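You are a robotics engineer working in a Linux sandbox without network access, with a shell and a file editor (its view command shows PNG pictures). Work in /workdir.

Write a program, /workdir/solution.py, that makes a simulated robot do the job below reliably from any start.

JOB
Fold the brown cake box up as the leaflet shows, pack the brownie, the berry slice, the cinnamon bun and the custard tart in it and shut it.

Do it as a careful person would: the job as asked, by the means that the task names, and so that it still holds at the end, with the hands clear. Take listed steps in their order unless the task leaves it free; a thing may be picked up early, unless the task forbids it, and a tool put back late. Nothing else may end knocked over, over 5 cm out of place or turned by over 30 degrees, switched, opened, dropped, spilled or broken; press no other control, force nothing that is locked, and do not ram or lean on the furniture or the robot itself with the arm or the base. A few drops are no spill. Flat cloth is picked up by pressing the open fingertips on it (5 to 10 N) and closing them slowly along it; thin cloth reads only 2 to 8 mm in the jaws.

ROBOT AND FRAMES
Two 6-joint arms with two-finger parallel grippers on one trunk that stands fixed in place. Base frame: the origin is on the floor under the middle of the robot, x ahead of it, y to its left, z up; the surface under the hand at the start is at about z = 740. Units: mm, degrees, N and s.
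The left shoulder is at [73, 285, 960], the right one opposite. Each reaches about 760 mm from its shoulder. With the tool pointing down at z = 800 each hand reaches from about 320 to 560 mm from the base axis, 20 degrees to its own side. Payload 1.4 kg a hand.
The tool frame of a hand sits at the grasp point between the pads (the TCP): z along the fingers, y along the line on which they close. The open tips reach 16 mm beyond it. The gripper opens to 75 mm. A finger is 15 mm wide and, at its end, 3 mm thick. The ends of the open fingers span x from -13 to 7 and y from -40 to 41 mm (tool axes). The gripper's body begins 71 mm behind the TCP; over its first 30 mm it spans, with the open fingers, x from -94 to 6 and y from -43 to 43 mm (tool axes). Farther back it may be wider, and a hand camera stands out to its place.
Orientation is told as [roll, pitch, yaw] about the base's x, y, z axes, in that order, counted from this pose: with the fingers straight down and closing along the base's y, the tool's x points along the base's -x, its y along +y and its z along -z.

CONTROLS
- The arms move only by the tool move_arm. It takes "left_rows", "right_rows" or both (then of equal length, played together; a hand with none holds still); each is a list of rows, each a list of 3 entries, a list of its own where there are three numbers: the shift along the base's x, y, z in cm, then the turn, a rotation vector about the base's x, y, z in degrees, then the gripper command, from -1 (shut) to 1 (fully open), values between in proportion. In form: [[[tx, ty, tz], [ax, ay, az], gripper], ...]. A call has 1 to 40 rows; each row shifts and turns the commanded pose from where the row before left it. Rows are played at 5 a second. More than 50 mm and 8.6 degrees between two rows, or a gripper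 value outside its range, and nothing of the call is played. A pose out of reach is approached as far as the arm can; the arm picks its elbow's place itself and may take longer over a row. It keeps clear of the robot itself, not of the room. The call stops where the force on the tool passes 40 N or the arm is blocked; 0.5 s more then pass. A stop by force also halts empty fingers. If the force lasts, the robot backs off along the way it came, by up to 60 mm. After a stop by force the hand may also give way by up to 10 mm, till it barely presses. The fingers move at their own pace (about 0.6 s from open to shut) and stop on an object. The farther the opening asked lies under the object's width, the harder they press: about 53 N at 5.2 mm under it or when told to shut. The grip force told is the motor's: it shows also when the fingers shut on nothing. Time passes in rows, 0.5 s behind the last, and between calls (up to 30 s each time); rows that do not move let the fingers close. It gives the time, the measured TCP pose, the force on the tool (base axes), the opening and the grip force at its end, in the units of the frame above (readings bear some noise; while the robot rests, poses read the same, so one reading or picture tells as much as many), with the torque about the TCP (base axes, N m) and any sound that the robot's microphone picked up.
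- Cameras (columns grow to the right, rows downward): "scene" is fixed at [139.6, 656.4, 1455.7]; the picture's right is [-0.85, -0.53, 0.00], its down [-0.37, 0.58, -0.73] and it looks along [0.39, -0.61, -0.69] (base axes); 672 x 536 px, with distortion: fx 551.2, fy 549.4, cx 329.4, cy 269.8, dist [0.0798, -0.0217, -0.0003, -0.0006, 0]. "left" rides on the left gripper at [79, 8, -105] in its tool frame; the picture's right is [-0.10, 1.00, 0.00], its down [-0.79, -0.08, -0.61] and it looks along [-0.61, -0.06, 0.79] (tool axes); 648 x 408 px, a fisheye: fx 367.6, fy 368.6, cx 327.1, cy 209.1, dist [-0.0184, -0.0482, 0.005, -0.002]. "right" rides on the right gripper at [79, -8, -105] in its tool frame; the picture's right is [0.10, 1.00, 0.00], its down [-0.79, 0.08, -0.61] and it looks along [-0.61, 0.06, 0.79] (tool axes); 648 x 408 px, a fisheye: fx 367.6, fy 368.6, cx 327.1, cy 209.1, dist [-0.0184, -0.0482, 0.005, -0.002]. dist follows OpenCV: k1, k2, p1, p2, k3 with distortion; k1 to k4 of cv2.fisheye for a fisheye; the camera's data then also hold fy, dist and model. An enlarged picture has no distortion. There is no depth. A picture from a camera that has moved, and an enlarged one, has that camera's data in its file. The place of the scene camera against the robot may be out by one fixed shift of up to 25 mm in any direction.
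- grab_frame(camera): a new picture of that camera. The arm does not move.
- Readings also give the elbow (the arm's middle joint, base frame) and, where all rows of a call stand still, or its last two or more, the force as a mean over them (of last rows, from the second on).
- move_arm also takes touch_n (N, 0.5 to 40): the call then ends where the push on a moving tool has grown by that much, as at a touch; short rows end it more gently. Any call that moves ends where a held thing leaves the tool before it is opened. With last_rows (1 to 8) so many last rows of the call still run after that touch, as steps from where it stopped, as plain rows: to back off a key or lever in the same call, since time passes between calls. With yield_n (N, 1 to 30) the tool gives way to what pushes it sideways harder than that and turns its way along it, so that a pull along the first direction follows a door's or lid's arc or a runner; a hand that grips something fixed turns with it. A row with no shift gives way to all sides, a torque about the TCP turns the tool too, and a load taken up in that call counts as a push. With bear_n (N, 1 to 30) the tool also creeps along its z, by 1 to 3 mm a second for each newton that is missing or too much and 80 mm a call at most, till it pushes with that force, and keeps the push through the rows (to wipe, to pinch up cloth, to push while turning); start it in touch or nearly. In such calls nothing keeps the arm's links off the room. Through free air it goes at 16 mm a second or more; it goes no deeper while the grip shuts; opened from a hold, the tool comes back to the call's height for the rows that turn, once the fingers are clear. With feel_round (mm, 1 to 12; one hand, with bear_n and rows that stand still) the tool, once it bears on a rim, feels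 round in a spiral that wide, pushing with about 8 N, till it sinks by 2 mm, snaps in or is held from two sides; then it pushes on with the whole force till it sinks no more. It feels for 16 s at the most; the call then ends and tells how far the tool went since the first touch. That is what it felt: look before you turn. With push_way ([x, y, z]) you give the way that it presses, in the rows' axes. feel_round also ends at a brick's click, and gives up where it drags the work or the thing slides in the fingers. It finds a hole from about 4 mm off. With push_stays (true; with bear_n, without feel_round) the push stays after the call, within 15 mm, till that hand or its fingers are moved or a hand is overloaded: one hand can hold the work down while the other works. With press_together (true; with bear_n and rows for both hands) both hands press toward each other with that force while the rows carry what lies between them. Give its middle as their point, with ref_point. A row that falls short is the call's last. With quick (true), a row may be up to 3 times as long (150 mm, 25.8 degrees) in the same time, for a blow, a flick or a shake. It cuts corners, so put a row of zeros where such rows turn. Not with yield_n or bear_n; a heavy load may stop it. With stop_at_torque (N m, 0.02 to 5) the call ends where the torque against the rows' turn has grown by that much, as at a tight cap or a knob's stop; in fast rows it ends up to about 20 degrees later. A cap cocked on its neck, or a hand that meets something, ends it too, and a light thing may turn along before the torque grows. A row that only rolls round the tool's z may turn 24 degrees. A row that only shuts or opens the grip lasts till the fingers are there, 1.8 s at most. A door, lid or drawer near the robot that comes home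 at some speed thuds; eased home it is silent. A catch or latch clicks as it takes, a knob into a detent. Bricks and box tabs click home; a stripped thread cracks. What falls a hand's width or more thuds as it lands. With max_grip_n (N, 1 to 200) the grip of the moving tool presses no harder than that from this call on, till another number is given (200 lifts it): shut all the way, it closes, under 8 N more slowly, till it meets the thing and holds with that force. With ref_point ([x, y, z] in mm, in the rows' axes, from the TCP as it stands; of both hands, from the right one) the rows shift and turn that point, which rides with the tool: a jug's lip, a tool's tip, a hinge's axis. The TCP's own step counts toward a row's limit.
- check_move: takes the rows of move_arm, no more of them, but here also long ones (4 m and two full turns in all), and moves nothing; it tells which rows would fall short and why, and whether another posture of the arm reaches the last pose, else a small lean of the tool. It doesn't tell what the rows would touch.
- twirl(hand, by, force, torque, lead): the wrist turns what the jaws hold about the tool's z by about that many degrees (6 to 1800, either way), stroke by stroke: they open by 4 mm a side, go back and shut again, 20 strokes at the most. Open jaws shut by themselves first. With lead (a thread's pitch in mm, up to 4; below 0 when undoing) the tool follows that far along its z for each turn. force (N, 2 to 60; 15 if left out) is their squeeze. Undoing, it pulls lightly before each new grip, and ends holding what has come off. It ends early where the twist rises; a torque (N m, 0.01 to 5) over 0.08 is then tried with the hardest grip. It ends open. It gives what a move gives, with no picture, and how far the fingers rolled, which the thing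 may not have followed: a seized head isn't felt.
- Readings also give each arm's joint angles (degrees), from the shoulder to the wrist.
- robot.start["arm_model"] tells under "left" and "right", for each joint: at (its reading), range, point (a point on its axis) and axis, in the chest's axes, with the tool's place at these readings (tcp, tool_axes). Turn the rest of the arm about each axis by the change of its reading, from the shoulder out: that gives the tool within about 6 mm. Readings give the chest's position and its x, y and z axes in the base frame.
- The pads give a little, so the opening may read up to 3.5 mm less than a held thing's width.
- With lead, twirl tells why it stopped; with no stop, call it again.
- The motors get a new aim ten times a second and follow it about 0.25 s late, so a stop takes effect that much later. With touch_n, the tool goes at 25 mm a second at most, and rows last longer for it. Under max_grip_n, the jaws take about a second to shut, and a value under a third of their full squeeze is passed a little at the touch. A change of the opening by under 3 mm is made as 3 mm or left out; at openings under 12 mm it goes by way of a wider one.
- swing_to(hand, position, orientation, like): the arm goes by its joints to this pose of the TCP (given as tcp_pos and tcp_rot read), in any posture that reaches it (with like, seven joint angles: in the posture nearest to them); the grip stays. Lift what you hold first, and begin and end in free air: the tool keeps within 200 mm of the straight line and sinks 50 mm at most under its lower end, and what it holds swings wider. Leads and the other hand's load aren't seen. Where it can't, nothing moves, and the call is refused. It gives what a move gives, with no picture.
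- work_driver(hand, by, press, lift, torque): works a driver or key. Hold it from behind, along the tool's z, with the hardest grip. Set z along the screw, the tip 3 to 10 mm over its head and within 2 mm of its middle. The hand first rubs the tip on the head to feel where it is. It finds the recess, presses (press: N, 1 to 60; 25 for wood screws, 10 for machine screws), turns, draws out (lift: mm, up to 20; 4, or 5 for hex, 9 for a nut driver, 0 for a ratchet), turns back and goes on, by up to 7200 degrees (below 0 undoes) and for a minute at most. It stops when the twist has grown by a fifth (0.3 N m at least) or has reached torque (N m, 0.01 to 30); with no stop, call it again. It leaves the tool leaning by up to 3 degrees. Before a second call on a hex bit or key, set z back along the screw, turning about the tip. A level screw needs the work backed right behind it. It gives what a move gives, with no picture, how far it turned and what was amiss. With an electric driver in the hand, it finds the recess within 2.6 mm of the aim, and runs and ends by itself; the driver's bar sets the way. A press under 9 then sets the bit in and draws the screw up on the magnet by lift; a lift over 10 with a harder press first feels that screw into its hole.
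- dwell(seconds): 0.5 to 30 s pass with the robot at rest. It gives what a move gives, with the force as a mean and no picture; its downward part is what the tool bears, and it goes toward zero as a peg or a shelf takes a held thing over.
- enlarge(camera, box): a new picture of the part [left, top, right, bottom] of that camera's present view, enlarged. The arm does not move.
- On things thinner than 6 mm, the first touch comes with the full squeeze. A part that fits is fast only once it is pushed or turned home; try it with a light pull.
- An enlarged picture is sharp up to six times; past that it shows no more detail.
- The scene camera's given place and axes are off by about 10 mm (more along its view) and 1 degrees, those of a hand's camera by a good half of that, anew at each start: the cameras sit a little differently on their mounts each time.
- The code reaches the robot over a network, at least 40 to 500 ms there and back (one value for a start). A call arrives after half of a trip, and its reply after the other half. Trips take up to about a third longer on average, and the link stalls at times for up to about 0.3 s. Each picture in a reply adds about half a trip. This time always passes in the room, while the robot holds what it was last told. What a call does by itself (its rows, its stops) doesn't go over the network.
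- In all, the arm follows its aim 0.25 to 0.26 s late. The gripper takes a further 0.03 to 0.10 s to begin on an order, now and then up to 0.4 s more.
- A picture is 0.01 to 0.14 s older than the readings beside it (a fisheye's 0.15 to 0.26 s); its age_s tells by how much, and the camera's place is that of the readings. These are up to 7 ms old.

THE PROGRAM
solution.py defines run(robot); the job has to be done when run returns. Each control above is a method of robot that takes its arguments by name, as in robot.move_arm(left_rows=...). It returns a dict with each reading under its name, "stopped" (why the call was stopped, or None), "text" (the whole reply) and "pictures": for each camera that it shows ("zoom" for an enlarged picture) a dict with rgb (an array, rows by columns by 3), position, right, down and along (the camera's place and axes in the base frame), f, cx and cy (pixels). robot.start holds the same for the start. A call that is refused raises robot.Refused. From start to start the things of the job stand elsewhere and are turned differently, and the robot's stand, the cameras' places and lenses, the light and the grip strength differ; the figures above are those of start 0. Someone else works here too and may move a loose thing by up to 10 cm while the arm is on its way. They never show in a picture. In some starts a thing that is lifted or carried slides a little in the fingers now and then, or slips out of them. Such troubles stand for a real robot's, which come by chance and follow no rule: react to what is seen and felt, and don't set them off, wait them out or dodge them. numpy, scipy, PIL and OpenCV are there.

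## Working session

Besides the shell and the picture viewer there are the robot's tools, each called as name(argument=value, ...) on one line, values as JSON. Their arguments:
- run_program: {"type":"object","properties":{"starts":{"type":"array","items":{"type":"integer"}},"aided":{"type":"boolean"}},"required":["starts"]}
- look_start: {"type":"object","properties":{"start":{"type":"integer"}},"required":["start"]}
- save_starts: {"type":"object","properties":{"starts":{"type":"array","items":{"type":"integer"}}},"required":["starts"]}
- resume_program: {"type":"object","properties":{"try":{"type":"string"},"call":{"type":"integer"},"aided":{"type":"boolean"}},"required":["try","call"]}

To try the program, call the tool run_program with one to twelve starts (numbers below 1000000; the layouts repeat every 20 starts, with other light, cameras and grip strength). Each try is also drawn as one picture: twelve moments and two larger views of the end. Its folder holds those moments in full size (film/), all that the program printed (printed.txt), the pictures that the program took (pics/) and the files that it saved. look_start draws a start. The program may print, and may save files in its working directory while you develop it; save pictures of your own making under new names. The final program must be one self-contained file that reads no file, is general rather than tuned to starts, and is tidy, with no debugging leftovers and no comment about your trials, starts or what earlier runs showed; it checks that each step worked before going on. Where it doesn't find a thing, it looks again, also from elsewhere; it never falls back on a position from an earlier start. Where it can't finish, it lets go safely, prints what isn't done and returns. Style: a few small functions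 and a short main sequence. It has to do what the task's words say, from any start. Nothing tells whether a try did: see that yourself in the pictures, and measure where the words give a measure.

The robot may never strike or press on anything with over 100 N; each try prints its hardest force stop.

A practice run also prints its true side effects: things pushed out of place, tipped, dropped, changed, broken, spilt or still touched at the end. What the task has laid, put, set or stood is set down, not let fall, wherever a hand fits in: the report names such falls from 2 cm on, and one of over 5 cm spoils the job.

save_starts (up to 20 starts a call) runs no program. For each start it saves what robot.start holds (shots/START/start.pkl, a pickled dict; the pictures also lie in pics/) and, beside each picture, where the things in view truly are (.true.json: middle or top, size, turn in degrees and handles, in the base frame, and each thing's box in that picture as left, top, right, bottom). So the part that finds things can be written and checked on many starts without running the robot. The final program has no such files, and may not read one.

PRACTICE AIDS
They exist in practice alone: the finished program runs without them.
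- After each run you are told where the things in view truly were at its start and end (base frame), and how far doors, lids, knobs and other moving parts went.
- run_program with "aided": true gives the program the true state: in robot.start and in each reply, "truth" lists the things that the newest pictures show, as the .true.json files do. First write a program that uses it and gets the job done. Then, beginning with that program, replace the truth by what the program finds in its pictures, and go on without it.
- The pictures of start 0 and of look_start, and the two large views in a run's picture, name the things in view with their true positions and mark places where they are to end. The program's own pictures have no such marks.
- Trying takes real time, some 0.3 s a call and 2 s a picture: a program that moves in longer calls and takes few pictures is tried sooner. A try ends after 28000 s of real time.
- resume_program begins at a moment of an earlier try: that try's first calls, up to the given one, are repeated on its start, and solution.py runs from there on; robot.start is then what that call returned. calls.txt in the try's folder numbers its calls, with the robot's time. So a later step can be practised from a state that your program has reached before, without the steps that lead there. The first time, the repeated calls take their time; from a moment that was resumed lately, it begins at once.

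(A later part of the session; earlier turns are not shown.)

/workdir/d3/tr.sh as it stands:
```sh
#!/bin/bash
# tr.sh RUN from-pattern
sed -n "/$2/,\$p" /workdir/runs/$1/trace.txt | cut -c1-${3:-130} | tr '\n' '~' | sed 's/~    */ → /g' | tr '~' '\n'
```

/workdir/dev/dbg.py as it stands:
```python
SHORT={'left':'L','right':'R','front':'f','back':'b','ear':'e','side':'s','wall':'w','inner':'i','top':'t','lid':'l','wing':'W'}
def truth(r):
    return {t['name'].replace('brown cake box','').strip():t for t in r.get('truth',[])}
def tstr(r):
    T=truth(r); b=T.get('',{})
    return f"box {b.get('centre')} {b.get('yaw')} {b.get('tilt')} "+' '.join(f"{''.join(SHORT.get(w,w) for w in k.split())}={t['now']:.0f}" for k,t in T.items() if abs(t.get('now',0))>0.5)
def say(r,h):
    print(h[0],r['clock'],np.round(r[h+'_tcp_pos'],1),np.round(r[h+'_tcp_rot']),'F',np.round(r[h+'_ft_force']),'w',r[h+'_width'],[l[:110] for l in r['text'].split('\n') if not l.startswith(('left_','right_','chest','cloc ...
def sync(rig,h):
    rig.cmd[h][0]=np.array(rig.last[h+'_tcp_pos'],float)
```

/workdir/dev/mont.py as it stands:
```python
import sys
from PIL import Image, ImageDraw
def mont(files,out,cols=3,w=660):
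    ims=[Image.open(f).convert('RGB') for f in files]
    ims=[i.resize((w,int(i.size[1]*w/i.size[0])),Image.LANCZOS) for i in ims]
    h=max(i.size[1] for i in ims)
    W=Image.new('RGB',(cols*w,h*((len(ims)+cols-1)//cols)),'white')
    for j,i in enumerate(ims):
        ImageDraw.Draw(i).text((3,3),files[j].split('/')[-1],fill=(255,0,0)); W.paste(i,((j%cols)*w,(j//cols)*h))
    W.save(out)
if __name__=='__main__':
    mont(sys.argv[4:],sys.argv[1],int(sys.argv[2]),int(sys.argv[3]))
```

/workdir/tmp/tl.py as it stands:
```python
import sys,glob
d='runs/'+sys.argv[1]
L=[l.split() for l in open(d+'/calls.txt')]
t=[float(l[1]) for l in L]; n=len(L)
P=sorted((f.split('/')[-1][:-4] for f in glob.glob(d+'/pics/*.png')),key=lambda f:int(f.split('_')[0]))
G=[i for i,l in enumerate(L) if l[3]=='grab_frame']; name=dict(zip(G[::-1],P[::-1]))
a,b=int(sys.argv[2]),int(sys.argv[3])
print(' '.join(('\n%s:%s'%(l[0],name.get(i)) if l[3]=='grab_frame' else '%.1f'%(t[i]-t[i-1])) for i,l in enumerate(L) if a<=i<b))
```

```bash
cd /workdir && cat d3/cakes.py; ls runs/115_start348; cat runs/115_start348/printed.txt | tail -20
```

```text
# ---------------------------------------------------------------- the cakes

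CAKES = {'brownie': (52, 52), 'berry slice': (58, 46), 'cinnamon bun': (50,), 'custard tart': (54,)}
HUES = {'brownie': (0.57, 1), 'berry slice': (1, 99), 'cinnamon bun': (0.1, 0.57), 'custard tart': (0.1, 0.57)}
SLOTS = np.array([(-35, 36), (35, 36), (-35, -32), (35, -32)])
LEANS = (25, 30, 20, 35, 40, 44, 10, 0)
FOOT, CARRIED = TABLE + 7, TABLE + 63


def cake_colours(view):
    """At the height of the cakes' tops: the redness; a hue that glare does not change, 0 for grey; and what may be card."""
    (pic, camera), grid = view, GRID + 24 * Z
    red, green, blue = np.moveaxis(top_view([view], grid), 2, 0)
    hue = np.nan_to_num((red - green) / np.maximum(red - blue, 0.01)) * (red**2 - green**2 > 0.105 * np.minimum(red, 1)**2)
    hue[(sample(pic['grey'], project(pic, apply(inv(camera), grid))) > 243) & (blue > 0.8 * red)] = 1.4  # icing, in glare
    return red, hue, (hue < 0.57) & (blue > 0.5 * red)


def cake_top(colours, name, near, box):
    """Where, about that point, the colours are those of a cake's top."""
    (red, hue, card), (low, high), off = colours, HUES[name], np.linalg.norm(GRID - near, axis=2)
    top = (hue > low) & (hue <= high) & (off < 30 + 10 * len(CAKES[name])) & (red > 0.6 * np.median(red[off < 15]))
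    return grown(grown(top & ~(card & (np.abs(apply(inv(box), near)[:2]).max() < 125)), 1), -2)


def find_cakes(view, box, likely):
    """For each cake that a picture shows well: how steeply it is seen, its name, and the frame under it with x along its longer side."""
    red, hue, card = colours = cake_colours(view)
    yellow = grown(cv2.blur(((hue > 0.1) & (hue < 0.37) & ~card).astype(float), (13, 13)) > 0.25, 3)
    for (name, (low, high)), where in zip(HUES.items(), (likely, likely, likely & ~yellow, likely & yellow)):
        share = cv2.blur(((hue > low) & (hue <= high) & ~card).astype(float), (13, 13)) * where
        for patch in sorted(patches(share > 0.6), key=lambda patch: -share[patch].max())[:3]:
            near = GRID[patch & (share > share[patch].max() - 0.02)].mean(0)
            top, steep = cake_top(colours, name, near, box), unit(view[1][:3, 3] - near - 24 * Z)[2]
            if steep > 0.7 and top.any() and np.isfinite(red[np.linalg.norm(GRID - near, axis=2) < 28]).all():
                frame, half = frame_round(GRID[patches(top)[0]])
                if np.abs(np.sort(2 * half + 17 - 4 * len(CAKES[name])) - sorted(CAKES[name])).max() < 13:
                    yield steep, name, at_height(frame, FOOT) @ pose(R=rot(Z, 90 * (half[1] > half[0])))
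                    break


def cake_shift(view, name, cake):
    """How far a cake lies from this frame, told by the outline of its top, of a round one by the far half; None if it is not about there."""
    (pic, camera), half = view, np.array(CAKES[name]) / 2
    sight, n = unit((cake - camera)[:3, 3] + 22 * Z), np.array([rot(Z, a) @ X for a in range(5, 360, 10)])
    n = n[(n @ cake[:3, :3].T @ sight > -0.24) | (len(half) > 1)]
    P = n * (half if len(half) == 1 else (half / np.abs(n[:, :2])).min(1, keepdims=True)) + (17 if name == 'cinnamon bun' else 21) * Z
    shifts = (GRID[:37, :37] - GRID[18, 18]).reshape(-1, 3) / 2
    inner, outer = (np.log(sample(pic['colour'], project(pic, apply(inv(camera), apply(cake, P + d * n) + shifts[:, None]))) + 10) for d in (-2.5, 2.5))
    score = np.minimum(np.abs(inner - outer).max(2) / 0.6 + 5 * np.ptp(inner - outer, axis=2), 1).mean(1) - (shifts @ sight / 80)**2
    if score.max() > np.clip(-1.35 * sight[2], 0.6, 0.85):
        return shifts[score > score.max() - 0.04].mean(0)


def overlook_tracks(middle, box, angles):
    """Looks down past the fingertips at a point of the table."""
    out = unit([middle[0] - 60, middle[1] + 300, 0])
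    for tilt, far, turn in product((0, 12, 24), (350, 300), (-90, 90, -60, 60, -30, 30, 0)):
        way = unit(np.tan(np.radians(tilt)) * out - Z)
        eye = tool_pose([*middle, TABLE + 25] - far * way, way, rot(Z, turn) @ -out)
        yield (tilt, far, turn), [[(eye @ pose(TIP, rot(Y, 26)) @ pose([-79, 0, 105]), 75)]]


def seek_cakes(rig):
    """Looks into the box and at the slate, and then round about, till it has seen all four cakes."""
    box, slate, found, rig.cakes = rig.belief.box()[:2, 3], rig.slate[:2, 3], [], {}
    likely = (np.linalg.norm(GRID[:, :, None, :2] - [box, slate], axis=3).min(2) < 230) & (GRID[..., 0] > rig.table_edge + 20)
    for middle in (box, slate, (box + slate) / 2, box - [40, 30], *(slate + way for way in ([0, -110], [110, 0], [-110, 0], [0, 110])), box + [60, -120]):
        tracks = partial(overlook_tracks, middle)
        room, key, _ = roomiest(choices(rig, 'right', tracks), other_arm(rig, 'right'))
        if room > 6:
            go_to(rig, 'right', tracks, key)
            rig.look('right', spans=(0, 130) if middle is box else (0,))
            found += find_cakes(rig.view, rig.belief.box(), likely)
            rig.cakes = {name: frame for _, name, frame in sorted(found, key=lambda cake: cake[0])}
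            noted_cakes([rig.view], None, rig.cakes)  # DEBUG
        if len(rig.cakes) == len(CAKES) and (middle is not box or not loose_cakes(rig)):
            rig.food = cake_solids(rig, CAKES)
            return
    raise Trouble('a cake is not found')


def cake_solids(rig, names):
    return [block([-27, -27, 0], [27, 27, 27], rig.cakes[name]) for name in names]


def slot_offsets(rig, name):
    """How far a cake lies from each of the four places in the box."""
    return np.abs(apply(inv(rig.belief.box()), rig.cakes[name][:3, 3])[:2] - SLOTS).max(1)


def loose_cakes(rig):
    return [name for name in CAKES if slot_offsets(rig, name).min() > 13]


def cake_grasp(lean):
    return back(tool_pose(16 * Z, rot(Y, -lean) @ -Z, -X), -8)


def slot_frame(box, slot):
    return box @ pose([*slot, CARD + 2], rot(Z, 90))


def put_tracks(slot, leans, box, angles):
    for lean in leans:
        put = slot_frame(box, slot)
        yield lean, [[(T @ cake_grasp(lean), 0) for T in (at_height(put, CARRIED), put)]]


def packing_room(rig, box):
    return min(room_for(rig, 'right', [partial(put_tracks, slot, (25, 30) if slot[1] > 0 else (40,))], (), box) for slot in SLOTS)


def pack_tracks(name, cake, slot, box, angles):
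    """Takes a cake, carries it low and level, or else tipping it a little, and sets it down at that place in the box."""
    size, put = CAKES[name], slot_frame(box, slot)
    for tip, lean, turn in product((0, 12), LEANS, (0, 180, 90, 270) if len(size) > 1 else range(0, 360, 30)):
        take, grasps = cake @ pose(R=rot(Z, turn)), [cake_grasp(a) for a in np.linspace(lean - tip, lean, 9)]
        way, T = [(B @ grasp, 0) for B, grasp in zip(between(at_height(take, CARRIED), at_height(put, CARRIED), 9), grasps)], take @ grasps[0]
        yield (lean, turn, tip), ([(above(back(T, 60), 25), 75), (above(T, 35), 75), (T, 75)], way, [(put @ grasps[-1], 0)])


def reach_cake(rig, name, tracks, key):
    """Comes to a cake, with a last look from just over it. Gives the rest of the track."""
    cake, state = rig.cakes[name], (rig.belief.box(), rig.belief.angles())
    go_to(rig, 'right', partial(tracks, cake), key)
    follow(rig, 'right', dict(tracks(cake, *state))[key][0][1:2], step=15, wait=2)
    pic, camera = rig.picture('right')
    shift, across = cake_shift((pic, camera(rig.belief.mean)), name, cake), rig.tool('right')[:3, 1]
    noted_cakes([(pic, camera(rig.belief.mean))], None, {name: cake}); print('  %s off' % name, None if shift is None else shift[:2] @ (cake[:3, :3] @ rot(Z, key[1]))[:2, :2], key)  # DEBUG
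    if shift is None or np.linalg.norm(shift) > 22 or abs(shift @ across) > 13:
        raise Trouble(f'the {name} is not where it was')
    come, *rest = dict(tracks(pose((shift + shift @ across * across) / 2) @ cake, *state))[key]
    rig.settle('right', come[1][0], 1.2)
    follow(rig, 'right', come[2:], step=8)
    if rig.push('right')[2] < -8:
        raise Trouble('a finger has come down on something')
    rig.settle('right', come[2][0], 1.5)
    return rest


def hold_gently(rig, force):
    """Closes the fingers on a cake in small steps, so that they cannot overrun, till they press with this force. Gives their opening."""
    while rig.last['right_gripper_force'] < force:
        if rig.opening['right'] < 33:
            raise Trouble('the cake is not in the hand')
        rig.grip('right', rig.opening['right'] - 3.2, wait=2)
        if force < 1: tell(rig, 'right', 'more')  # DEBUG
    if force > 1: tell(rig, 'right', 'grip')  # DEBUG
    return rig.opening['right']


def move_cake(rig, way, put):
    """Lifts the cake that lies between the fingers, carries it along these poses and sets it down."""
    for force, poses, pace, within in ((1.3, way[:1], 10, np.inf), (0.35, way[1:], 25, 1.2), (0.35, [above(put, 9)], 8, 1.5)):
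        opening = hold_gently(rig, force)
        follow(rig, 'right', [(T, opening) for T in poses], step=pace, turn=5)
        rig.settle('right', poses[-1], within)
        if pace == 25 and SPOIL and SPOIL.pop(): raise Trouble('spoilt on purpose')  # DEBUG
    rig.play({'right': [(above(rig.command['right'], -7), opening)]}, step=3)
    tell(rig, 'right', 'put')  # DEBUG
    rig.grip('right', opening + 13, wait=5)
    follow(rig, 'right', [(way[-1], opening + 13)], step=10)


def pack_cake(rig):
    """Packs the loose cake that is easiest to bring to the next free place."""
    loose, plans = loose_cakes(rig), []
    for name in [name for name in loose if slot_offsets(rig, name).min() < 45] or loose:
        free = np.all([slot_offsets(rig, other) > 54 for other in CAKES if other != name], axis=0)
        rig.food = cake_solids(rig, set(loose) - {name})
        for slot in SLOTS[free][:1]:
            room, key, _ = roomiest(choices(rig, 'right', partial(pack_tracks, name, rig.cakes[name], slot)), other_arm(rig, 'right'), 15)
            plans.append((room, name, key, slot))
    name, key, slot = needs_room(max(plans, key=lambda plan: plan[0], default=[-np.inf]))
    on_slate = np.abs(apply(inv(rig.slate), rig.cakes[name][:3, 3])[:2]).max() < 95
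    way, [(put, _)] = reach_cake(rig, name, lambda cake, *state: pack_tracks(name, cake, slot, *state), key)
    way, taken = [T for T, _ in way], rig.tool('right')
    try:
        move_cake(rig, way, put if on_slate else above(put, 7))
    except Trouble:
        move_cake(rig, way[:1] * 2, taken)  # a cake that is still in the hand goes back to its place
        raise


def pack_cakes(rig):
    for _ in range(14):
        try:
            if 'right' in rig.busy or packing_room(rig, rig.belief.box()) < 0:
                shift_box(rig, (370, 80, -25), partial(packing_room, rig))
            seek_cakes(rig)
            if not loose_cakes(rig):
                in_box(); print('    seen:', *[apply(inv(rig.belief.box()), c[:3, 3])[:2].round() for c in rig.cakes.values()])  # DEBUG
                return
            pack_cake(rig)
        except Trouble as trouble:
            print(f'Another try to pack a cake: {trouble}.')
            let_go(rig)
    raise Trouble('could not pack the cakes')
c553.jpg
c556.jpg
c559.jpg
c562.jpg
c565.jpg
c568.jpg
c590.jpg
c593.jpg
c596.jpg
c624.jpg
c627.jpg
c630.jpg
c656.jpg
c659.jpg
c662.jpg
c683.jpg
c686.jpg
c689.jpg
c711.jpg
c714.jpg
c717.jpg
c740.jpg
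calls.txt
film
film.png
log.pkl
mark_a.pkl
mark_b.pkl
mark_c.pkl
mark_d.pkl
mark_e.pkl
mark_f.pkl
mark_g.pkl
mark_h.pkl
pics
printed.txt
solution.py
trace.txt
v000_left.jpg
v003_left.jpg
v005_left.jpg
v007_left.jpg
v010_right.jpg
v011_right.jpg
v013_right.jpg
v016_left.jpg
v030_left.jpg
v032_left.jpg
v043_left.jpg
v045_left.jpg
v057_left.jpg
v059_left.jpg
v076_left.jpg
v078_left.jpg
v095_left.jpg
v097_left.jpg
v106_left.jpg
v108_left.jpg
v110_left.jpg
v112_left.jpg
v121_left.jpg
v123_left.jpg
v130_left.jpg
v132_left.jpg
v141_left.jpg
v143_left.jpg
v162_left.jpg
v164_left.jpg
v182_left.jpg
v184_left.jpg
v195_left.jpg
v197_left.jpg
v207_left.jpg
v209_left.jpg
v222_left.jpg
v224_left.jpg
v238_left.jpg
v240_left.jpg
v247_left.jpg
v249_left.jpg
v264_left.jpg
v266_left.jpg
v281_left.jpg
v283_left.jpg
v292_left.jpg
v294_left.jpg
v303_left.jpg
v305_left.jpg
v314_left.jpg
v316_left.jpg
v325_left.jpg
v327_left.jpg
v336_left.jpg
v338_left.jpg
v347_left.jpg
v349_left.jpg
v358_left.jpg
v360_left.jpg
v367_left.jpg
v369_left.jpg
v378_left.jpg
v380_left.jpg
v388_left.jpg
v390_left.jpg
v397_right.jpg
v399_right.jpg
v401_right.jpg
v439_left.jpg
v442_right.jpg
v448_left.jpg
v457_left.jpg
v459_left.jpg
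v468_left.jpg
v470_left.jpg
v481_left.jpg
v483_left.jpg
v492_left.jpg
v494_left.jpg
v496_left.jpg
v501_left.jpg
v508_left.jpg
v514_left.jpg
v523_left.jpg
v525_left.jpg
v532_left.jpg
v537_left.jpg
v546_left.jpg
v552_right.jpg
v555_right.jpg
v558_right.jpg
v561_right.jpg
v564_right.jpg
v589_right.jpg
v592_right.jpg
v622_right.jpg
v623_right.jpg
v626_right.jpg
v655_right.jpg
v658_right.jpg
v682_right.jpg
v685_right.jpg
v710_right.jpg
v713_right.jpg
v739_right.jpg
v742_right.jpg
v748_right.jpg
v751_left.jpg
v760_right.jpg
v776_left.jpg
a 0s b 504s c 728s d 823s e 894s f 1086s g 1370s h 1453s | 3 retries
```

```bash
cd /workdir && d3/tr.sh 115_start357 "mark f" | head -60; cat d3/rig.py
```

```text
== mark f call 464 937s T[394 172 741 -2.0 inner=96 ear++=85 wing-=97 tuck=59 wing+=97]
  place room 13 [370. 130. -25.]
  room 25 (25, 0, 0)
  custard tart off [-0.6 -1. ] (25, 0, 0)
  grip [ 170. -211.   17.] w47.4/2.6 F [-1. -1.  0.] T[371 130 741 -27.0 back=17]
  more [ 170. -211.   72.] w45.9/0.0 F [1. 0. 1.] T[371 130 741 -27.0 ]
  more [ 170. -211.   72.] w42.5/0.1 F [-1. -0.  1.] T[371 130 741 -27.0 ]
  more [ 170. -211.   72.] w39.6/0.1 F [-0.  1.  0.] T[371 130 741 -27.0 ]
  more [ 170. -211.   72.] w36.6/0.0 F [0. 1. 1.] T[371 130 741 -27.0 ]
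  more [ 170. -211.   72.] w33.7/0.0 F [ 0. -1.  1.] T[371 130 741 -27.0 ]
  more [ 170. -211.   72.] w29.6/0.2 F [-0. -0. -0.] T[371 130 741 -27.0 ]
Another try to pack a cake: the cake is not in the hand.
  room 21 (25, 30, 0)
  custard tart off [-0.2 -1.4] (25, 30, 0)
  grip [ 167. -208.   17.] w48.1/4.5 F [2. 0. 0.] T[371 130 741 -27.0 ]
  put [-35.  39.  16.] w48.8/2.0 F [ 1. -1. -3.] T[371 130 741 -27.0 ]
  room 16 (30, 270, 0)
  berry slice off [4.4 0.7] (30, 270, 0)
  grip [ 257. -172.   17.] w54.8/2.0 F [-0. -1. -1.] T[371 130 741 -27.0 ]
  put [35. 39. 19.] w54.8/1.1 F [-1. -2.  1.] T[371 130 741 -27.0 ]
  room 36 (25, 180, 0)
  brownie off [6. 0.] (25, 180, 0)
  grip [228. -90.  17.] w48.5/1.4 F [ 0.  0. -0.] T[373 128 741 -27.0 ]
  put [-34. -30.  16.] w48.5/1.3 F [ 1.  2. -1.] T[373 128 741 -27.0 ]
  cinnamon bun off [6.4 2.1] (25, 180, 0)
  grip [ 142. -123.   16.] w50.0/9.1 F [-0.  0. -1.] T[373 128 741 -27.0 ]
  put [ 35. -30.  16.] w48.5/0.9 F [0. 1. 1.] T[373 128 741 -27.0 ] → true: bro [-34 -40  13] -1 ber [36 32 13] -90 cin [ 37 -41  15] 58 cus [-36  31  13] -124 → seen: [36. 29.] [-36.  29.] [ 32. -43.] [-34. -41.]
== mark g call 597 1166s T[373 128 741 -27.0 ]
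  room 13 (0, 1, 35) (0, 1, 20) → | L84,29 -1 R0,31 -1: 41/51/59 | L-1,36 -7 R2,28 -4: 90/57/59 | L-1,37 -6 R3,27 -4: 90/78/59 | L4,38 0 R2,28 -2: 90/77/59 → back=90/90 lid=76/77 ear++=85/90  → | L3,38 -1 R-12,84 -7: 86/79/86 | L3,38 -3 R-22,80 -6: 86/78/117 | L1,39 -4 R-23,67 -3: 86/81/125 | L-1,40 -5 R-18,60 -3: 88/8 → lid=93/94 tuck=72/85 ear++=85/90 
== mark h call 628 1246s T[372 124 741 -27.0 back=88 ear++=90 lid=94 tuck=85]


# ---------------------------------------------------------------- the robot

TIP = np.array([0, 0, 16.0])


class Trouble(Exception):
    """A step did not work."""


class Rig:
    """The robot, moved by where its hands truly are."""

    def __init__(self, robot):
        self.robot, self.last, self.belief = robot, robot.start, Belief()
        self.command = {hand: self.reading(hand) for hand in SIDE}
        self.opening = {hand: 75.0 for hand in SIDE}
        self.told = {hand: inv(self.reading(hand)) @ camera_pose(robot.start['pictures'][hand]) for hand in SIDE}
        self.mount, self.mount_fit, self.looked_from = dict(self.told), dict.fromkeys(SIDE, 0), dict(self.command)
        self.leaflet, self.food, self.cakes, self.table_edge, self.slate, self.view = [], [], {}, 0, None, None
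        self.busy, self.clicks, self.grip_key, self.grasp, self.last_key, self.failed_key = set(), 0, None, None, None, None
        for hand in SIDE:
            self.fit_mount(hand, prepare(robot.start['pictures'][hand], self.mount[hand], self.width(hand)))

    def fit_mount(self, hand, pic):
        """Takes a camera's place on its hand from the picture that shows the open fingers best."""
        if self.mount_fit[hand] < 0.8 and self.width(hand) > 50:
            fit, mount = camera_in_hand(pic, self.told[hand], self.width(hand))
            if fit > self.mount_fit[hand]:
                self.mount_fit[hand], self.mount[hand] = fit, mount

    def reading(self, hand):
        return pose(self.last[hand + '_tcp_pos'], Rotation.from_euler('xyz', self.last[hand + '_tcp_rot'], degrees=True).as_matrix() @ DOWN)

    def joints(self, hand):
        return np.delete(np.array(self.last[hand + '_joint angles'], float), 2)

    def width(self, hand):
        return min(75.0, self.last[hand + '_width'])

    def tool(self, hand):
        """Where the tool truly is."""
        return self.reading(hand) @ twist(self.belief.error(hand, self.joints(hand)) @ self.belief.mean)

    def joints_for(self, hand, T):
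        q = self.belief.joints(hand, T)
        if not np.isnan(q[0]):
            q = ik(hand, T @ inv(twist(self.belief.error(hand, q) @ self.belief.mean)))
        if np.isnan(q[0]):
            raise Trouble(f'the {hand} hand cannot reach {T[:3, 3].round()}')
        return in_range(q)

    def aim(self, hand, T, force=None, at=TIP):
        """The pose to command so that the soft arm comes to T, pushing with that force at that point of the tool."""
        q = self.joints_for(hand, T)
        return fk(hand, q if force is None else in_range(q + torques(hand, q, force, at) / STIFFNESS))

    def steps(self, hand, way, step, turn):
        """Divides a list of (commanded pose, opening) into rows' worth."""
        steps, last = [], self.command[hand]
        for T, opening in way:
            shift, spin = T[:3, 3] - last[:3, 3], untwist(T @ inv(last))[3:]
            n = int(max(np.linalg.norm(shift) / step, np.linalg.norm(spin) / turn)) + 1
            steps += [(pose(last[:3, 3] + shift * i / n, twist(np.r_[0, 0, 0, spin * i / n])[:3, :3] @ last[:3, :3]), opening) for i in range(1, n + 1)]
            last = T
        return steps

    def row(self, hand, T, opening):
        shift, spin = T[:3, 3] - self.command[hand][:3, 3], untwist(T @ inv(self.command[hand]))[3:]
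        self.command[hand], self.opening[hand] = T, opening
        return [(shift / 10).tolist(), spin.tolist(), float(np.clip(opening / 37.5 - 1, -1, 1))]

    def play(self, ways, step=40, turn=8, wait=0, **options):
        """Moves one hand or both along their ways; false if they did not get to the end."""
        for call in range(60):
            if not ways:
                return True
            steps = {hand: self.steps(hand, way, step, turn) for hand, way in ways.items()}
            count = max(map(len, steps.values())) + wait
            steps = {hand: s + s[-1:] * (count - len(s)) for hand, s in steps.items()}
            self.last = self.robot.move_arm(**{hand + '_rows': [self.row(hand, *s) for s in steps[hand][:40]] for hand in steps}, **options)
            note(self, ways)  # DEBUG
            text, played = self.last['text'], 40
            self.clicks += text.count('click')
            if short := re.search(r'out of reach\D*(\d+)', text):
                self.command.update({hand: self.reading(hand) if f'{hand} hand out of' in text else s[int(short[1]) - 1][0] for hand, s in steps.items()})
                return False
            if self.last['stopped']:
                holding = {hand: [(self.command[hand], self.opening[hand])] for hand in self.busy - set(ways)}
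                self.command = {hand: self.reading(hand) for hand in SIDE}
                if 'left the tool' not in text or not self.play(holding, step=15):
                    return False
                played = int(re.search(r'stopped in row (\d+)', text)[1]) - (call < 4)
            ways, wait = {hand: s[played:] for hand, s in steps.items() if s[played:]}, 0
        return False

    def go(self, hand, T, opening=None, force=None, at=TIP, **options):
        return self.play({hand: [(self.aim(hand, T, force, at), self.opening[hand] if opening is None else opening)]}, **options)

    def grip(self, hand, opening, **options):
        return self.play({hand: [(self.command[hand], opening)]}, **options)

    def settle(self, hand, T, within=0.8):
        """Takes up what the joints' friction leaves of a move through free air."""
        for _ in range(4):
            if np.linalg.norm(apply(self.tool(hand), TIP) - apply(T, TIP)) < within:
                break
            q = ik(hand, self.command[hand]) + self.joints_for(hand, T) - ik(hand, self.reading(hand))
            if np.isnan(q[0]) or not self.play({hand: [(fk(hand, in_range(q)), self.opening[hand])]}):
                break

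    def push(self, hand):
        return -np.array(self.last[hand + '_ft_force'])

    def picture(self, hand):
        """A new picture, and the function that gives its camera's true pose from the belief's mean."""
        self.last = {**self.last, **self.robot.grab_frame(camera=hand)}
        pic, other = prepare(self.last['pictures'][hand], self.mount[hand], self.width(hand)), OTHER[hand]
        self.fit_mount(hand, pic)
        read, error = camera_pose(pic) @ inv(self.told[hand]), self.belief.error(hand, self.joints(hand))
        keep = 0.9 * np.exp(-np.linalg.norm(untwist(inv(self.looked_from[hand]) @ read) / [150, 150, 150, 40, 40, 40]))
        self.belief.loosen((hand, 'slack'), SLACK * np.sqrt(1 - keep**2), keep)
        self.looked_from[hand] = read

        def camera(mean):
            return read @ twist(error @ mean) @ self.mount[hand]

        body = np.vstack([balls(other, self.joints(other), self.width(other)), CHEST])
        body[:, :3] = apply(inv(camera(self.belief.mean)), body[:, :3])
        hide_robot(pic, self.mount[hand], self.width(hand), body)
        return pic, camera

    def look(self, hand, shifted=3.0, spans=(0, 130)):
        """Brings the belief up to date with a picture of the box, which may have shifted. False if it is not found."""
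        pic, camera = self.picture(hand)
        self.belief.loosen('box', np.array([1, 1, 0, 0, 0, 0.4]) * shifted)
        for crease in ('back', 'lid') * int(self.belief.angles()['lid'] > 15):
            self.belief.loosen(crease, np.sqrt(np.maximum(0, 9 - self.belief.spread(crease)**2)))
        for span in spans:
            belief = deepcopy(self.belief)
            found = belief.update(pic, camera, span)
            noted(self, hand, pic, camera, belief, span)  # DEBUG
            if found:
                self.belief.mean, self.belief.cov = belief.mean, belief.cov
                break
        self.view = pic, camera(self.belief.mean)
        return found
```

```bash
cd /workdir && python3 tmp/tl.py 115_start348 588 722 | cut -c1-170 | head -150
```

```text
589:646_right 0.9 1.0 0.7 1.6 0.8 1.2 1.2 1.2 1.1 1.2 1.2 1.2 0.9 0.8 1.7 3.9 0.8 1.2 1.4 1.2 1.1 1.2 1.2 2.9 4.3 
615:673_right 3.4 
617:675_right 5.0 1.9 
620:678_right 1.1 1.6 1.2 1.1 1.2 1.2 1.2 1.2 1.2 1.2 1.2 1.4 2.1 1.8 3.8 1.9 0.9 0.8 0.8 0.8 1.2 1.9 1.8 5.6 
645:704_right 3.0 
647:706_right 2.7 2.0 
650:709_right 1.0 0.8 1.6 1.1 1.2 1.2 1.2 1.2 1.2 1.7 1.4 1.8 6.9 0.8 2.0 1.2 2.0 1.8 4.6 
670:729_right 3.1 
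672:731_right 2.9 1.9 
675:734_right 0.9 1.6 0.8 1.2 1.2 1.1 1.2 1.2 1.2 1.2 1.9 1.7 1.2 1.2 1.2 1.2 1.2 1.1 2.8 2.3 
696:756_right 2.9 
698:758_right 3.0 1.9 
701:761_right 1.0 1.0 0.8 0.8 1.6 1.2 1.2 1.1 1.2 1.2 1.2 1.2 1.1 1.4 1.8 3.8 1.8 1.2 1.9 1.8 4.7
```

```bash
cd /workdir && R=runs/115_start348; python3 dev/mont.py tmp/m.png 3 560 $R/c593.jpg $R/c596.jpg $R/v622_right.jpg $R/c683.jpg $R/c689.jpg $R/c717.jpg
```

```text
(no output)
```

View /workdir/tmp/m.png

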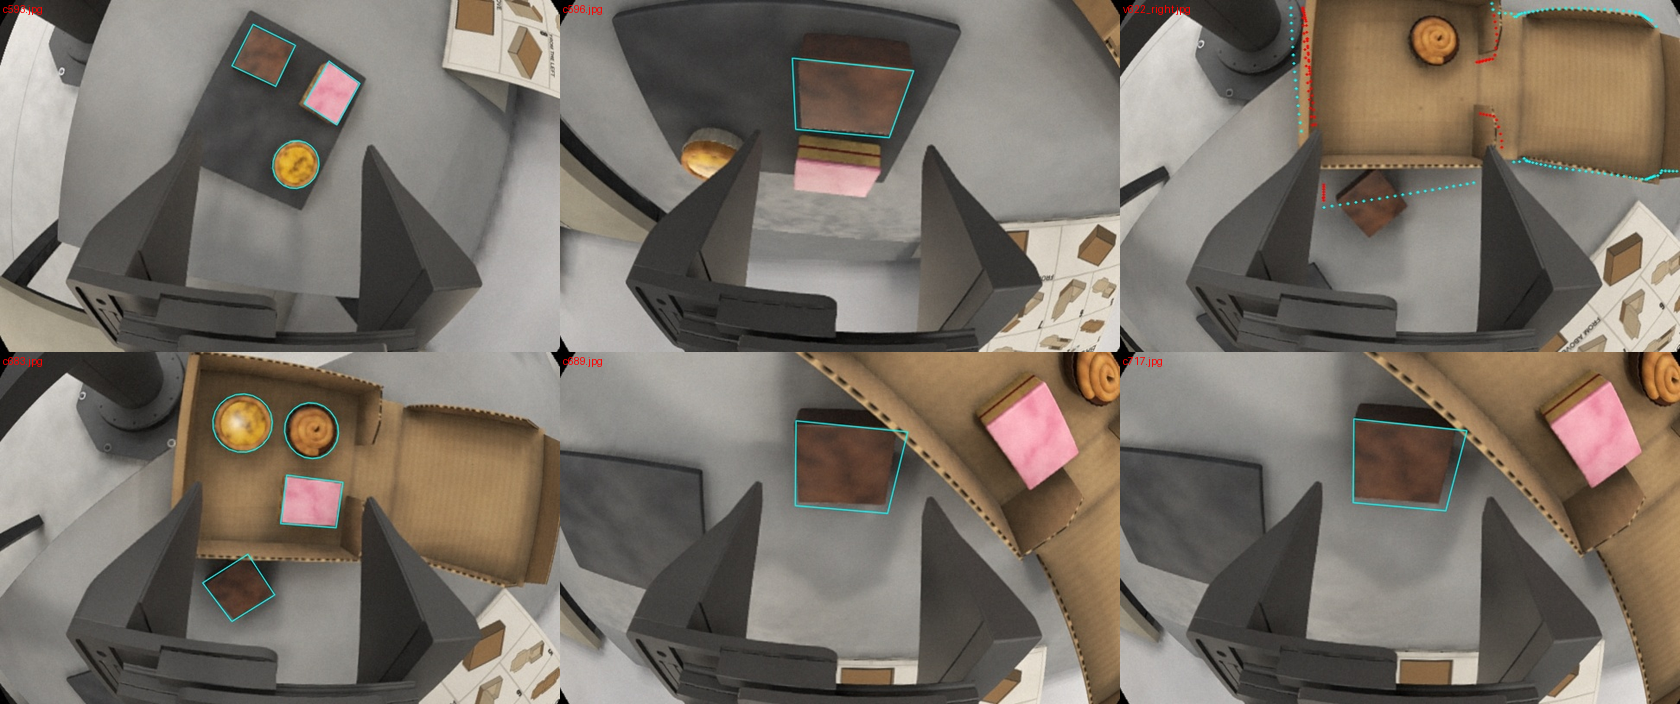

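```bash
cd /workdir && cat d3/dbg.py; sed -n 590,625p runs/115_start348/calls.txt | cut -c1-200
```

```text
import pickle
np.set_printoptions(precision=1, suppress=True, linewidth=200)
LOG = []
import builtins
OUT = []
def print(*a):
    OUT.append(' '.join(map(str, a)))
TRUE = {}
NAMES = {'front wall': 'front', 'wall top': 'rim', 'inner wall': 'inner', 'back wall': 'back', 'lid': 'lid', 'lid flap': 'tuck'}
for _n, _s in (('left', -1), ('right', 1)):
    NAMES.update({_n + ' side': ('side', _s), _n + ' front ear': ('ear', _s, -1), _n + ' back ear': ('ear', _s, 1), _n + ' lid wing': ('wing', _s)})
def short(k): return k if isinstance(k, str) else k[0] + ''.join('-+'[s > 0] for s in k[1:])
def take(r):
    for t in r.get('truth') or []:
        n = t['name'].replace('brown cake box', '').strip()
        TRUE[NAMES.get(n, n or 'box')] = t
def tang(k): return TRUE.get(k, {}).get('now', np.nan)
def tstr(r=None):
    if r: take(r)
    b = TRUE.get('box', {})
    return 'T[%s %s%s %s]' % (' '.join('%.0f' % v for v in b.get('centre', [])), b.get('yaw'), ' tilt%s' % b['tilt'] if b.get('tilt') else '', changed('T', {k: t['now'] for k, t in TRUE.items() if 'now' in t}))
SEEN = {}
def changed(kind, d):
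    out = [(k, a) for k, a in d.items() if abs(a - SEEN.get((kind, k), 0)) > 2]
    SEEN.update({(kind, k): a for k, a in out})
    return ' '.join('%s=%.0f' % (short(k), a) for k, a in out)
def bstr(b, m=None):
    x = (b.mean if m is None else m)[b.at['box']]
    return 'B[%.0f %.0f %.1f %.1f %s]' % (*x[:3], x[5], changed('B', b.angles(m)))
def compare(b):
    out = [(k, a) for k, a in b.angles().items() if abs(a - SEEN.get(('C', k), 0)) > 3 or abs(a - tang(k)) > 4]
    SEEN.update({('C', k): a for k, a in out})
    x, t = b.mean[b.at['box']], TRUE.get('box', {})
    off = np.r_[x[:2], x[5]] - [*t.get('centre', [0, 0])[:2], t.get('yaw', 0)]
    print('    ', *['%s=%.0f/%.0f' % (short(k), a, tang(k)) for k, a in out], *['?' + short(k) for k in b.unsure()], '' if np.abs(off * [1, 1, 4]).max() < 18 else 'OFF %s' % off.round())
def note(rig, ways):
    take(rig.last)
    odd = [re.sub(r' \(the readings.*|; the commanded pose is now the measured one|, approached as far as the arm can| on the tool passed its limit| \((left|right) hand\)', '', l)[:130] for l in rig.last['text'].split('\n') if not l.startswith(('left_', 'right_', 'chest', 'clock', 'stops so')) and 'joints allow' not in l and 'left the tool' not in l]
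    if odd: print('  ! %.0f' % rig.last['clock'], odd)
    LOG.append({'r': {k: v for k, v in rig.last.items() if k != 'pictures'}, 'cmd': dict(rig.command)})
def noted(rig, name, pic, camera, belief, span):
    mean, (matched, sought) = belief.mean, belief.score
    take(rig.last)
    im = pic['rgb'].copy()
    i, uv, n, outline = visible_edges(pic, rig.belief.places(mean, camera))
    for p, o in zip(uv, outline): cv2.circle(im, tuple((p * 8).astype(int).tolist()), 8, (0, 255, 255) if o else (255, 0, 0), -1, cv2.LINE_AA, 3)
    k = len(LOG); cv2.imwrite('v%03d_%s.jpg' % (k, name), im[:, :, ::-1])
    LOG.append({'r': {k: v for k, v in rig.last.items() if k != 'pictures'}, 'pic': {k: v for k, v in pic.items() if k not in ('grey', 'brown', 'clear', 'colour')}, 'cam': name, 'mean': mean, 'prior': (rig.belief.mean.copy(), rig.belief.cov.copy()), 'clear': np.packbits(pic['clear']), 'span': span, 'score': belief.score, 'mount': dict(rig.mount), 'told': rig.told, 'true': dict(TRUE)})
    if VERBOSE or sought > 40 and matched < 0.5 * sought and rig.slate is not None: print('  v%03d %s %d/%d' % (k, name, matched, sought), bstr(rig.belief, mean), tstr())
def noted_cakes(views, labels, cakes):
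    k = len(LOG); pic, cam = views[-1]
    LOG.append({'r': LOG[-1]['r'], 'cakes': cakes, 'cmd': None, 'views': [({a: v for a, v in p.items() if a not in ('grey', 'brown', 'clear', 'colour')}, np.packbits(p['clear']), c) for p, c in views], 'true': dict(TRUE)})
    im = pic['rgb'].copy()
    for name, C in cakes.items():
        s = CAKES[name]
        P = np.array([[a * s[0] / 2, b * s[1] / 2, 22] for a, b in ((1, 1), (1, -1), (-1, -1), (-1, 1))]) if len(s) > 1 else np.array([[27 * np.cos(a), 27 * np.sin(a), 22] for a in np.arange(0, 6.3, 0.3)])
        cv2.polylines(im, [(project(pic, apply(inv(cam) @ C, P)) * 8).astype(np.int32)], True, (0, 255, 255), 1, cv2.LINE_AA, 3)
    cv2.imwrite('c%03d.jpg' % k, im[:, :, ::-1])
def trace(rig, l, r):
    TRACE.append('| L%d,%d %d R%d,%d %d: %.0f/%.0f/%.0f%s' % (*l.tip(1), l.push()[0], *r.tip(), r.push()[0], tang('back'), tang('lid'), tang('tuck'), ' TILT%s' % TRUE['box']['tilt'] if TRUE['box'].get('tilt') else ''))
def snap(rig, *names):
    rig.robot.grab_frame(camera='left'); rig.robot.grab_frame(camera='scene'); rig.robot.enlarge(camera='scene', box=[190, 30, 390, 190]); fine(*names); tell(rig, 'left')
def in_box():
    b = TRUE['box']; T = inv(pose(b['centre'], rot(Z, b['yaw'])))
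    print('    true:', *['%s %s %.0f%s' % (n[:3], apply(T, TRUE[n]['centre']).round().astype(int), TRUE[n]['yaw'] - b['yaw'], ' TILT%s' % TRUE[n]['tilt'] if TRUE[n].get('tilt') else '') for n in CAKES if n in TRUE])
VERBOSE = False
SAID = [None]
def said(*a):
    if a[1:] != SAID[0]: print(*a)
    SAID[0] = a[1:]
def tell(rig, hand, what=''):
    r = rig.last
    print('  ' + what, apply(inv(rig.belief.box()) @ rig.tool(hand), TIP).round(), 'w%.1f/%.1f' % (r[hand + '_width'], r[hand + '_gripper_force']), 'F', (rig.push(hand) @ rig.belief.box()[:3, :3]).round(), tstr())
def fine(*names): print('     ', ' '.join('%s=%.1f' % (short(k), tang(k)) for k in names))
def tips(rig, h):
    T = inv(rig.belief.box()) @ rig.tool(h); w = rig.width(h)
    return np.round(apply(T, [[0, -w / 2, 16], [0, w / 2, 16]]), 1)
def say(rig, h, what=''):
    r = rig.last
    print(what, '%.0fs' % r['clock'], h[0], *tips(rig, h), 'w%.1f/%.0fN' % (r[h + '_width'], r[h + '_gripper_force']), 'F', np.round(-np.array(r[h + '_ft_force']) @ rig.belief.box()[:3, :3]), tstr())
class Counted:
    def __init__(s, robot, n): s.r, s.n, s.start, s.Refused = robot, n, robot.start, robot.Refused
    def __getattr__(s, k):
        def f(**kw):
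            out = getattr(s.r, k)(**kw); s.n += 1; take(out); return out
        return f
def mark(rig, name):
    d = {k: v for k, v in rig.__dict__.items() if k not in ('robot', 'belief', 'last', 'view')}
    pickle.dump({'rig': d, 'belief': rig.belief.__dict__, 'last': {k: v for k, v in rig.last.items() if k != 'pictures'}, 'n': rig.robot.n, 'name': name, 'true': TRUE}, open('mark_%s.pkl' % name, 'wb'))
    print('== mark', name, 'call', rig.robot.n, '%.0fs' % rig.last['clock'], tstr())
STAGE = [None]
def stage(rig, name):
    """True if this stage is to be run."""
    if STAGE[0] in (None, name):
        STAGE[0] = None; mark(rig, name); return True
    return False
def run(robot):
    take(robot.start)
    if 'RESUME' in globals():
        import base64, zlib
        d = pickle.loads(zlib.decompress(base64.b64decode(RESUME)))
        rig = Rig.__new__(Rig); rig.clicks = 0; rig.last_key = rig.failed_key = None; rig.mount_fit = dict.fromkeys(SIDE, 1); rig.__dict__.update(d['rig']); f = rig.__dict__.pop('furniture', None); rig.__dict__.update(dict(food=f[:1], leaflet=f[1:], cakes={}) if f else {}); rig.belief = Belief(); rig.belief.__dict__.update(d['belief'])
        rig.last, rig.robot, STAGE[0] = d['last'], Counted(robot, d['n']), d['name']; TRUE.update(d['true'])
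    else: rig = Rig(Counted(robot, 0))
    try: trial(rig)
    except Exception as e:
        import traceback; print('CRASH', repr(e), [(f.name, f.lineno) for f in traceback.extract_tb(e.__traceback__)][2:], tstr())
    finally:
        pickle.dump(LOG, open('log.pkl', 'wb')); open('trace.txt', 'w').write('\n'.join(OUT) + '\n')
        builtins.print(*[' '.join(l.split()[2:6:3]) for l in OUT if l.startswith('==')], '|', sum(l.startswith('Another') for l in OUT), 'retries', *[l[:200] for l in OUT if l.startswith('CRASH')])
590 1167.4 s move_arm
591 1168.4 s move_arm
592 1169.1 s move_arm
593 1170.7 s move_arm
594 1171.5 s move_arm
595 1172.7 s move_arm
596 1173.9 s move_arm
597 1175.1 s move_arm
598 1176.2 s move_arm
599 1177.4 s move_arm
600 1178.6 s move_arm
601 1179.8 s move_arm
602 1180.7 s move_arm
603 1181.5 s move_arm
604 1183.2 s move_arm
605 1187.1 s move_arm
606 1187.9 s move_arm
607 1189.1 s move_arm
608 1190.5 s move_arm
609 1191.7 s move_arm
610 1192.8 s move_arm
611 1194.0 s move_arm
612 1195.2 s move_arm
613 1198.1 s move_arm
614 1202.4 s move_arm
615 1202.5 s grab_frame
616 1205.9 s move_arm
617 1206.0 s grab_frame
618 1211.0 s move_arm
619 1212.9 s move_arm
620 1212.9 s grab_frame
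621 1214.0 s move_arm
622 1215.6 s move_arm
623 1216.8 s move_arm
624 1217.9 s move_arm
625 1219.1 s move_arm
```

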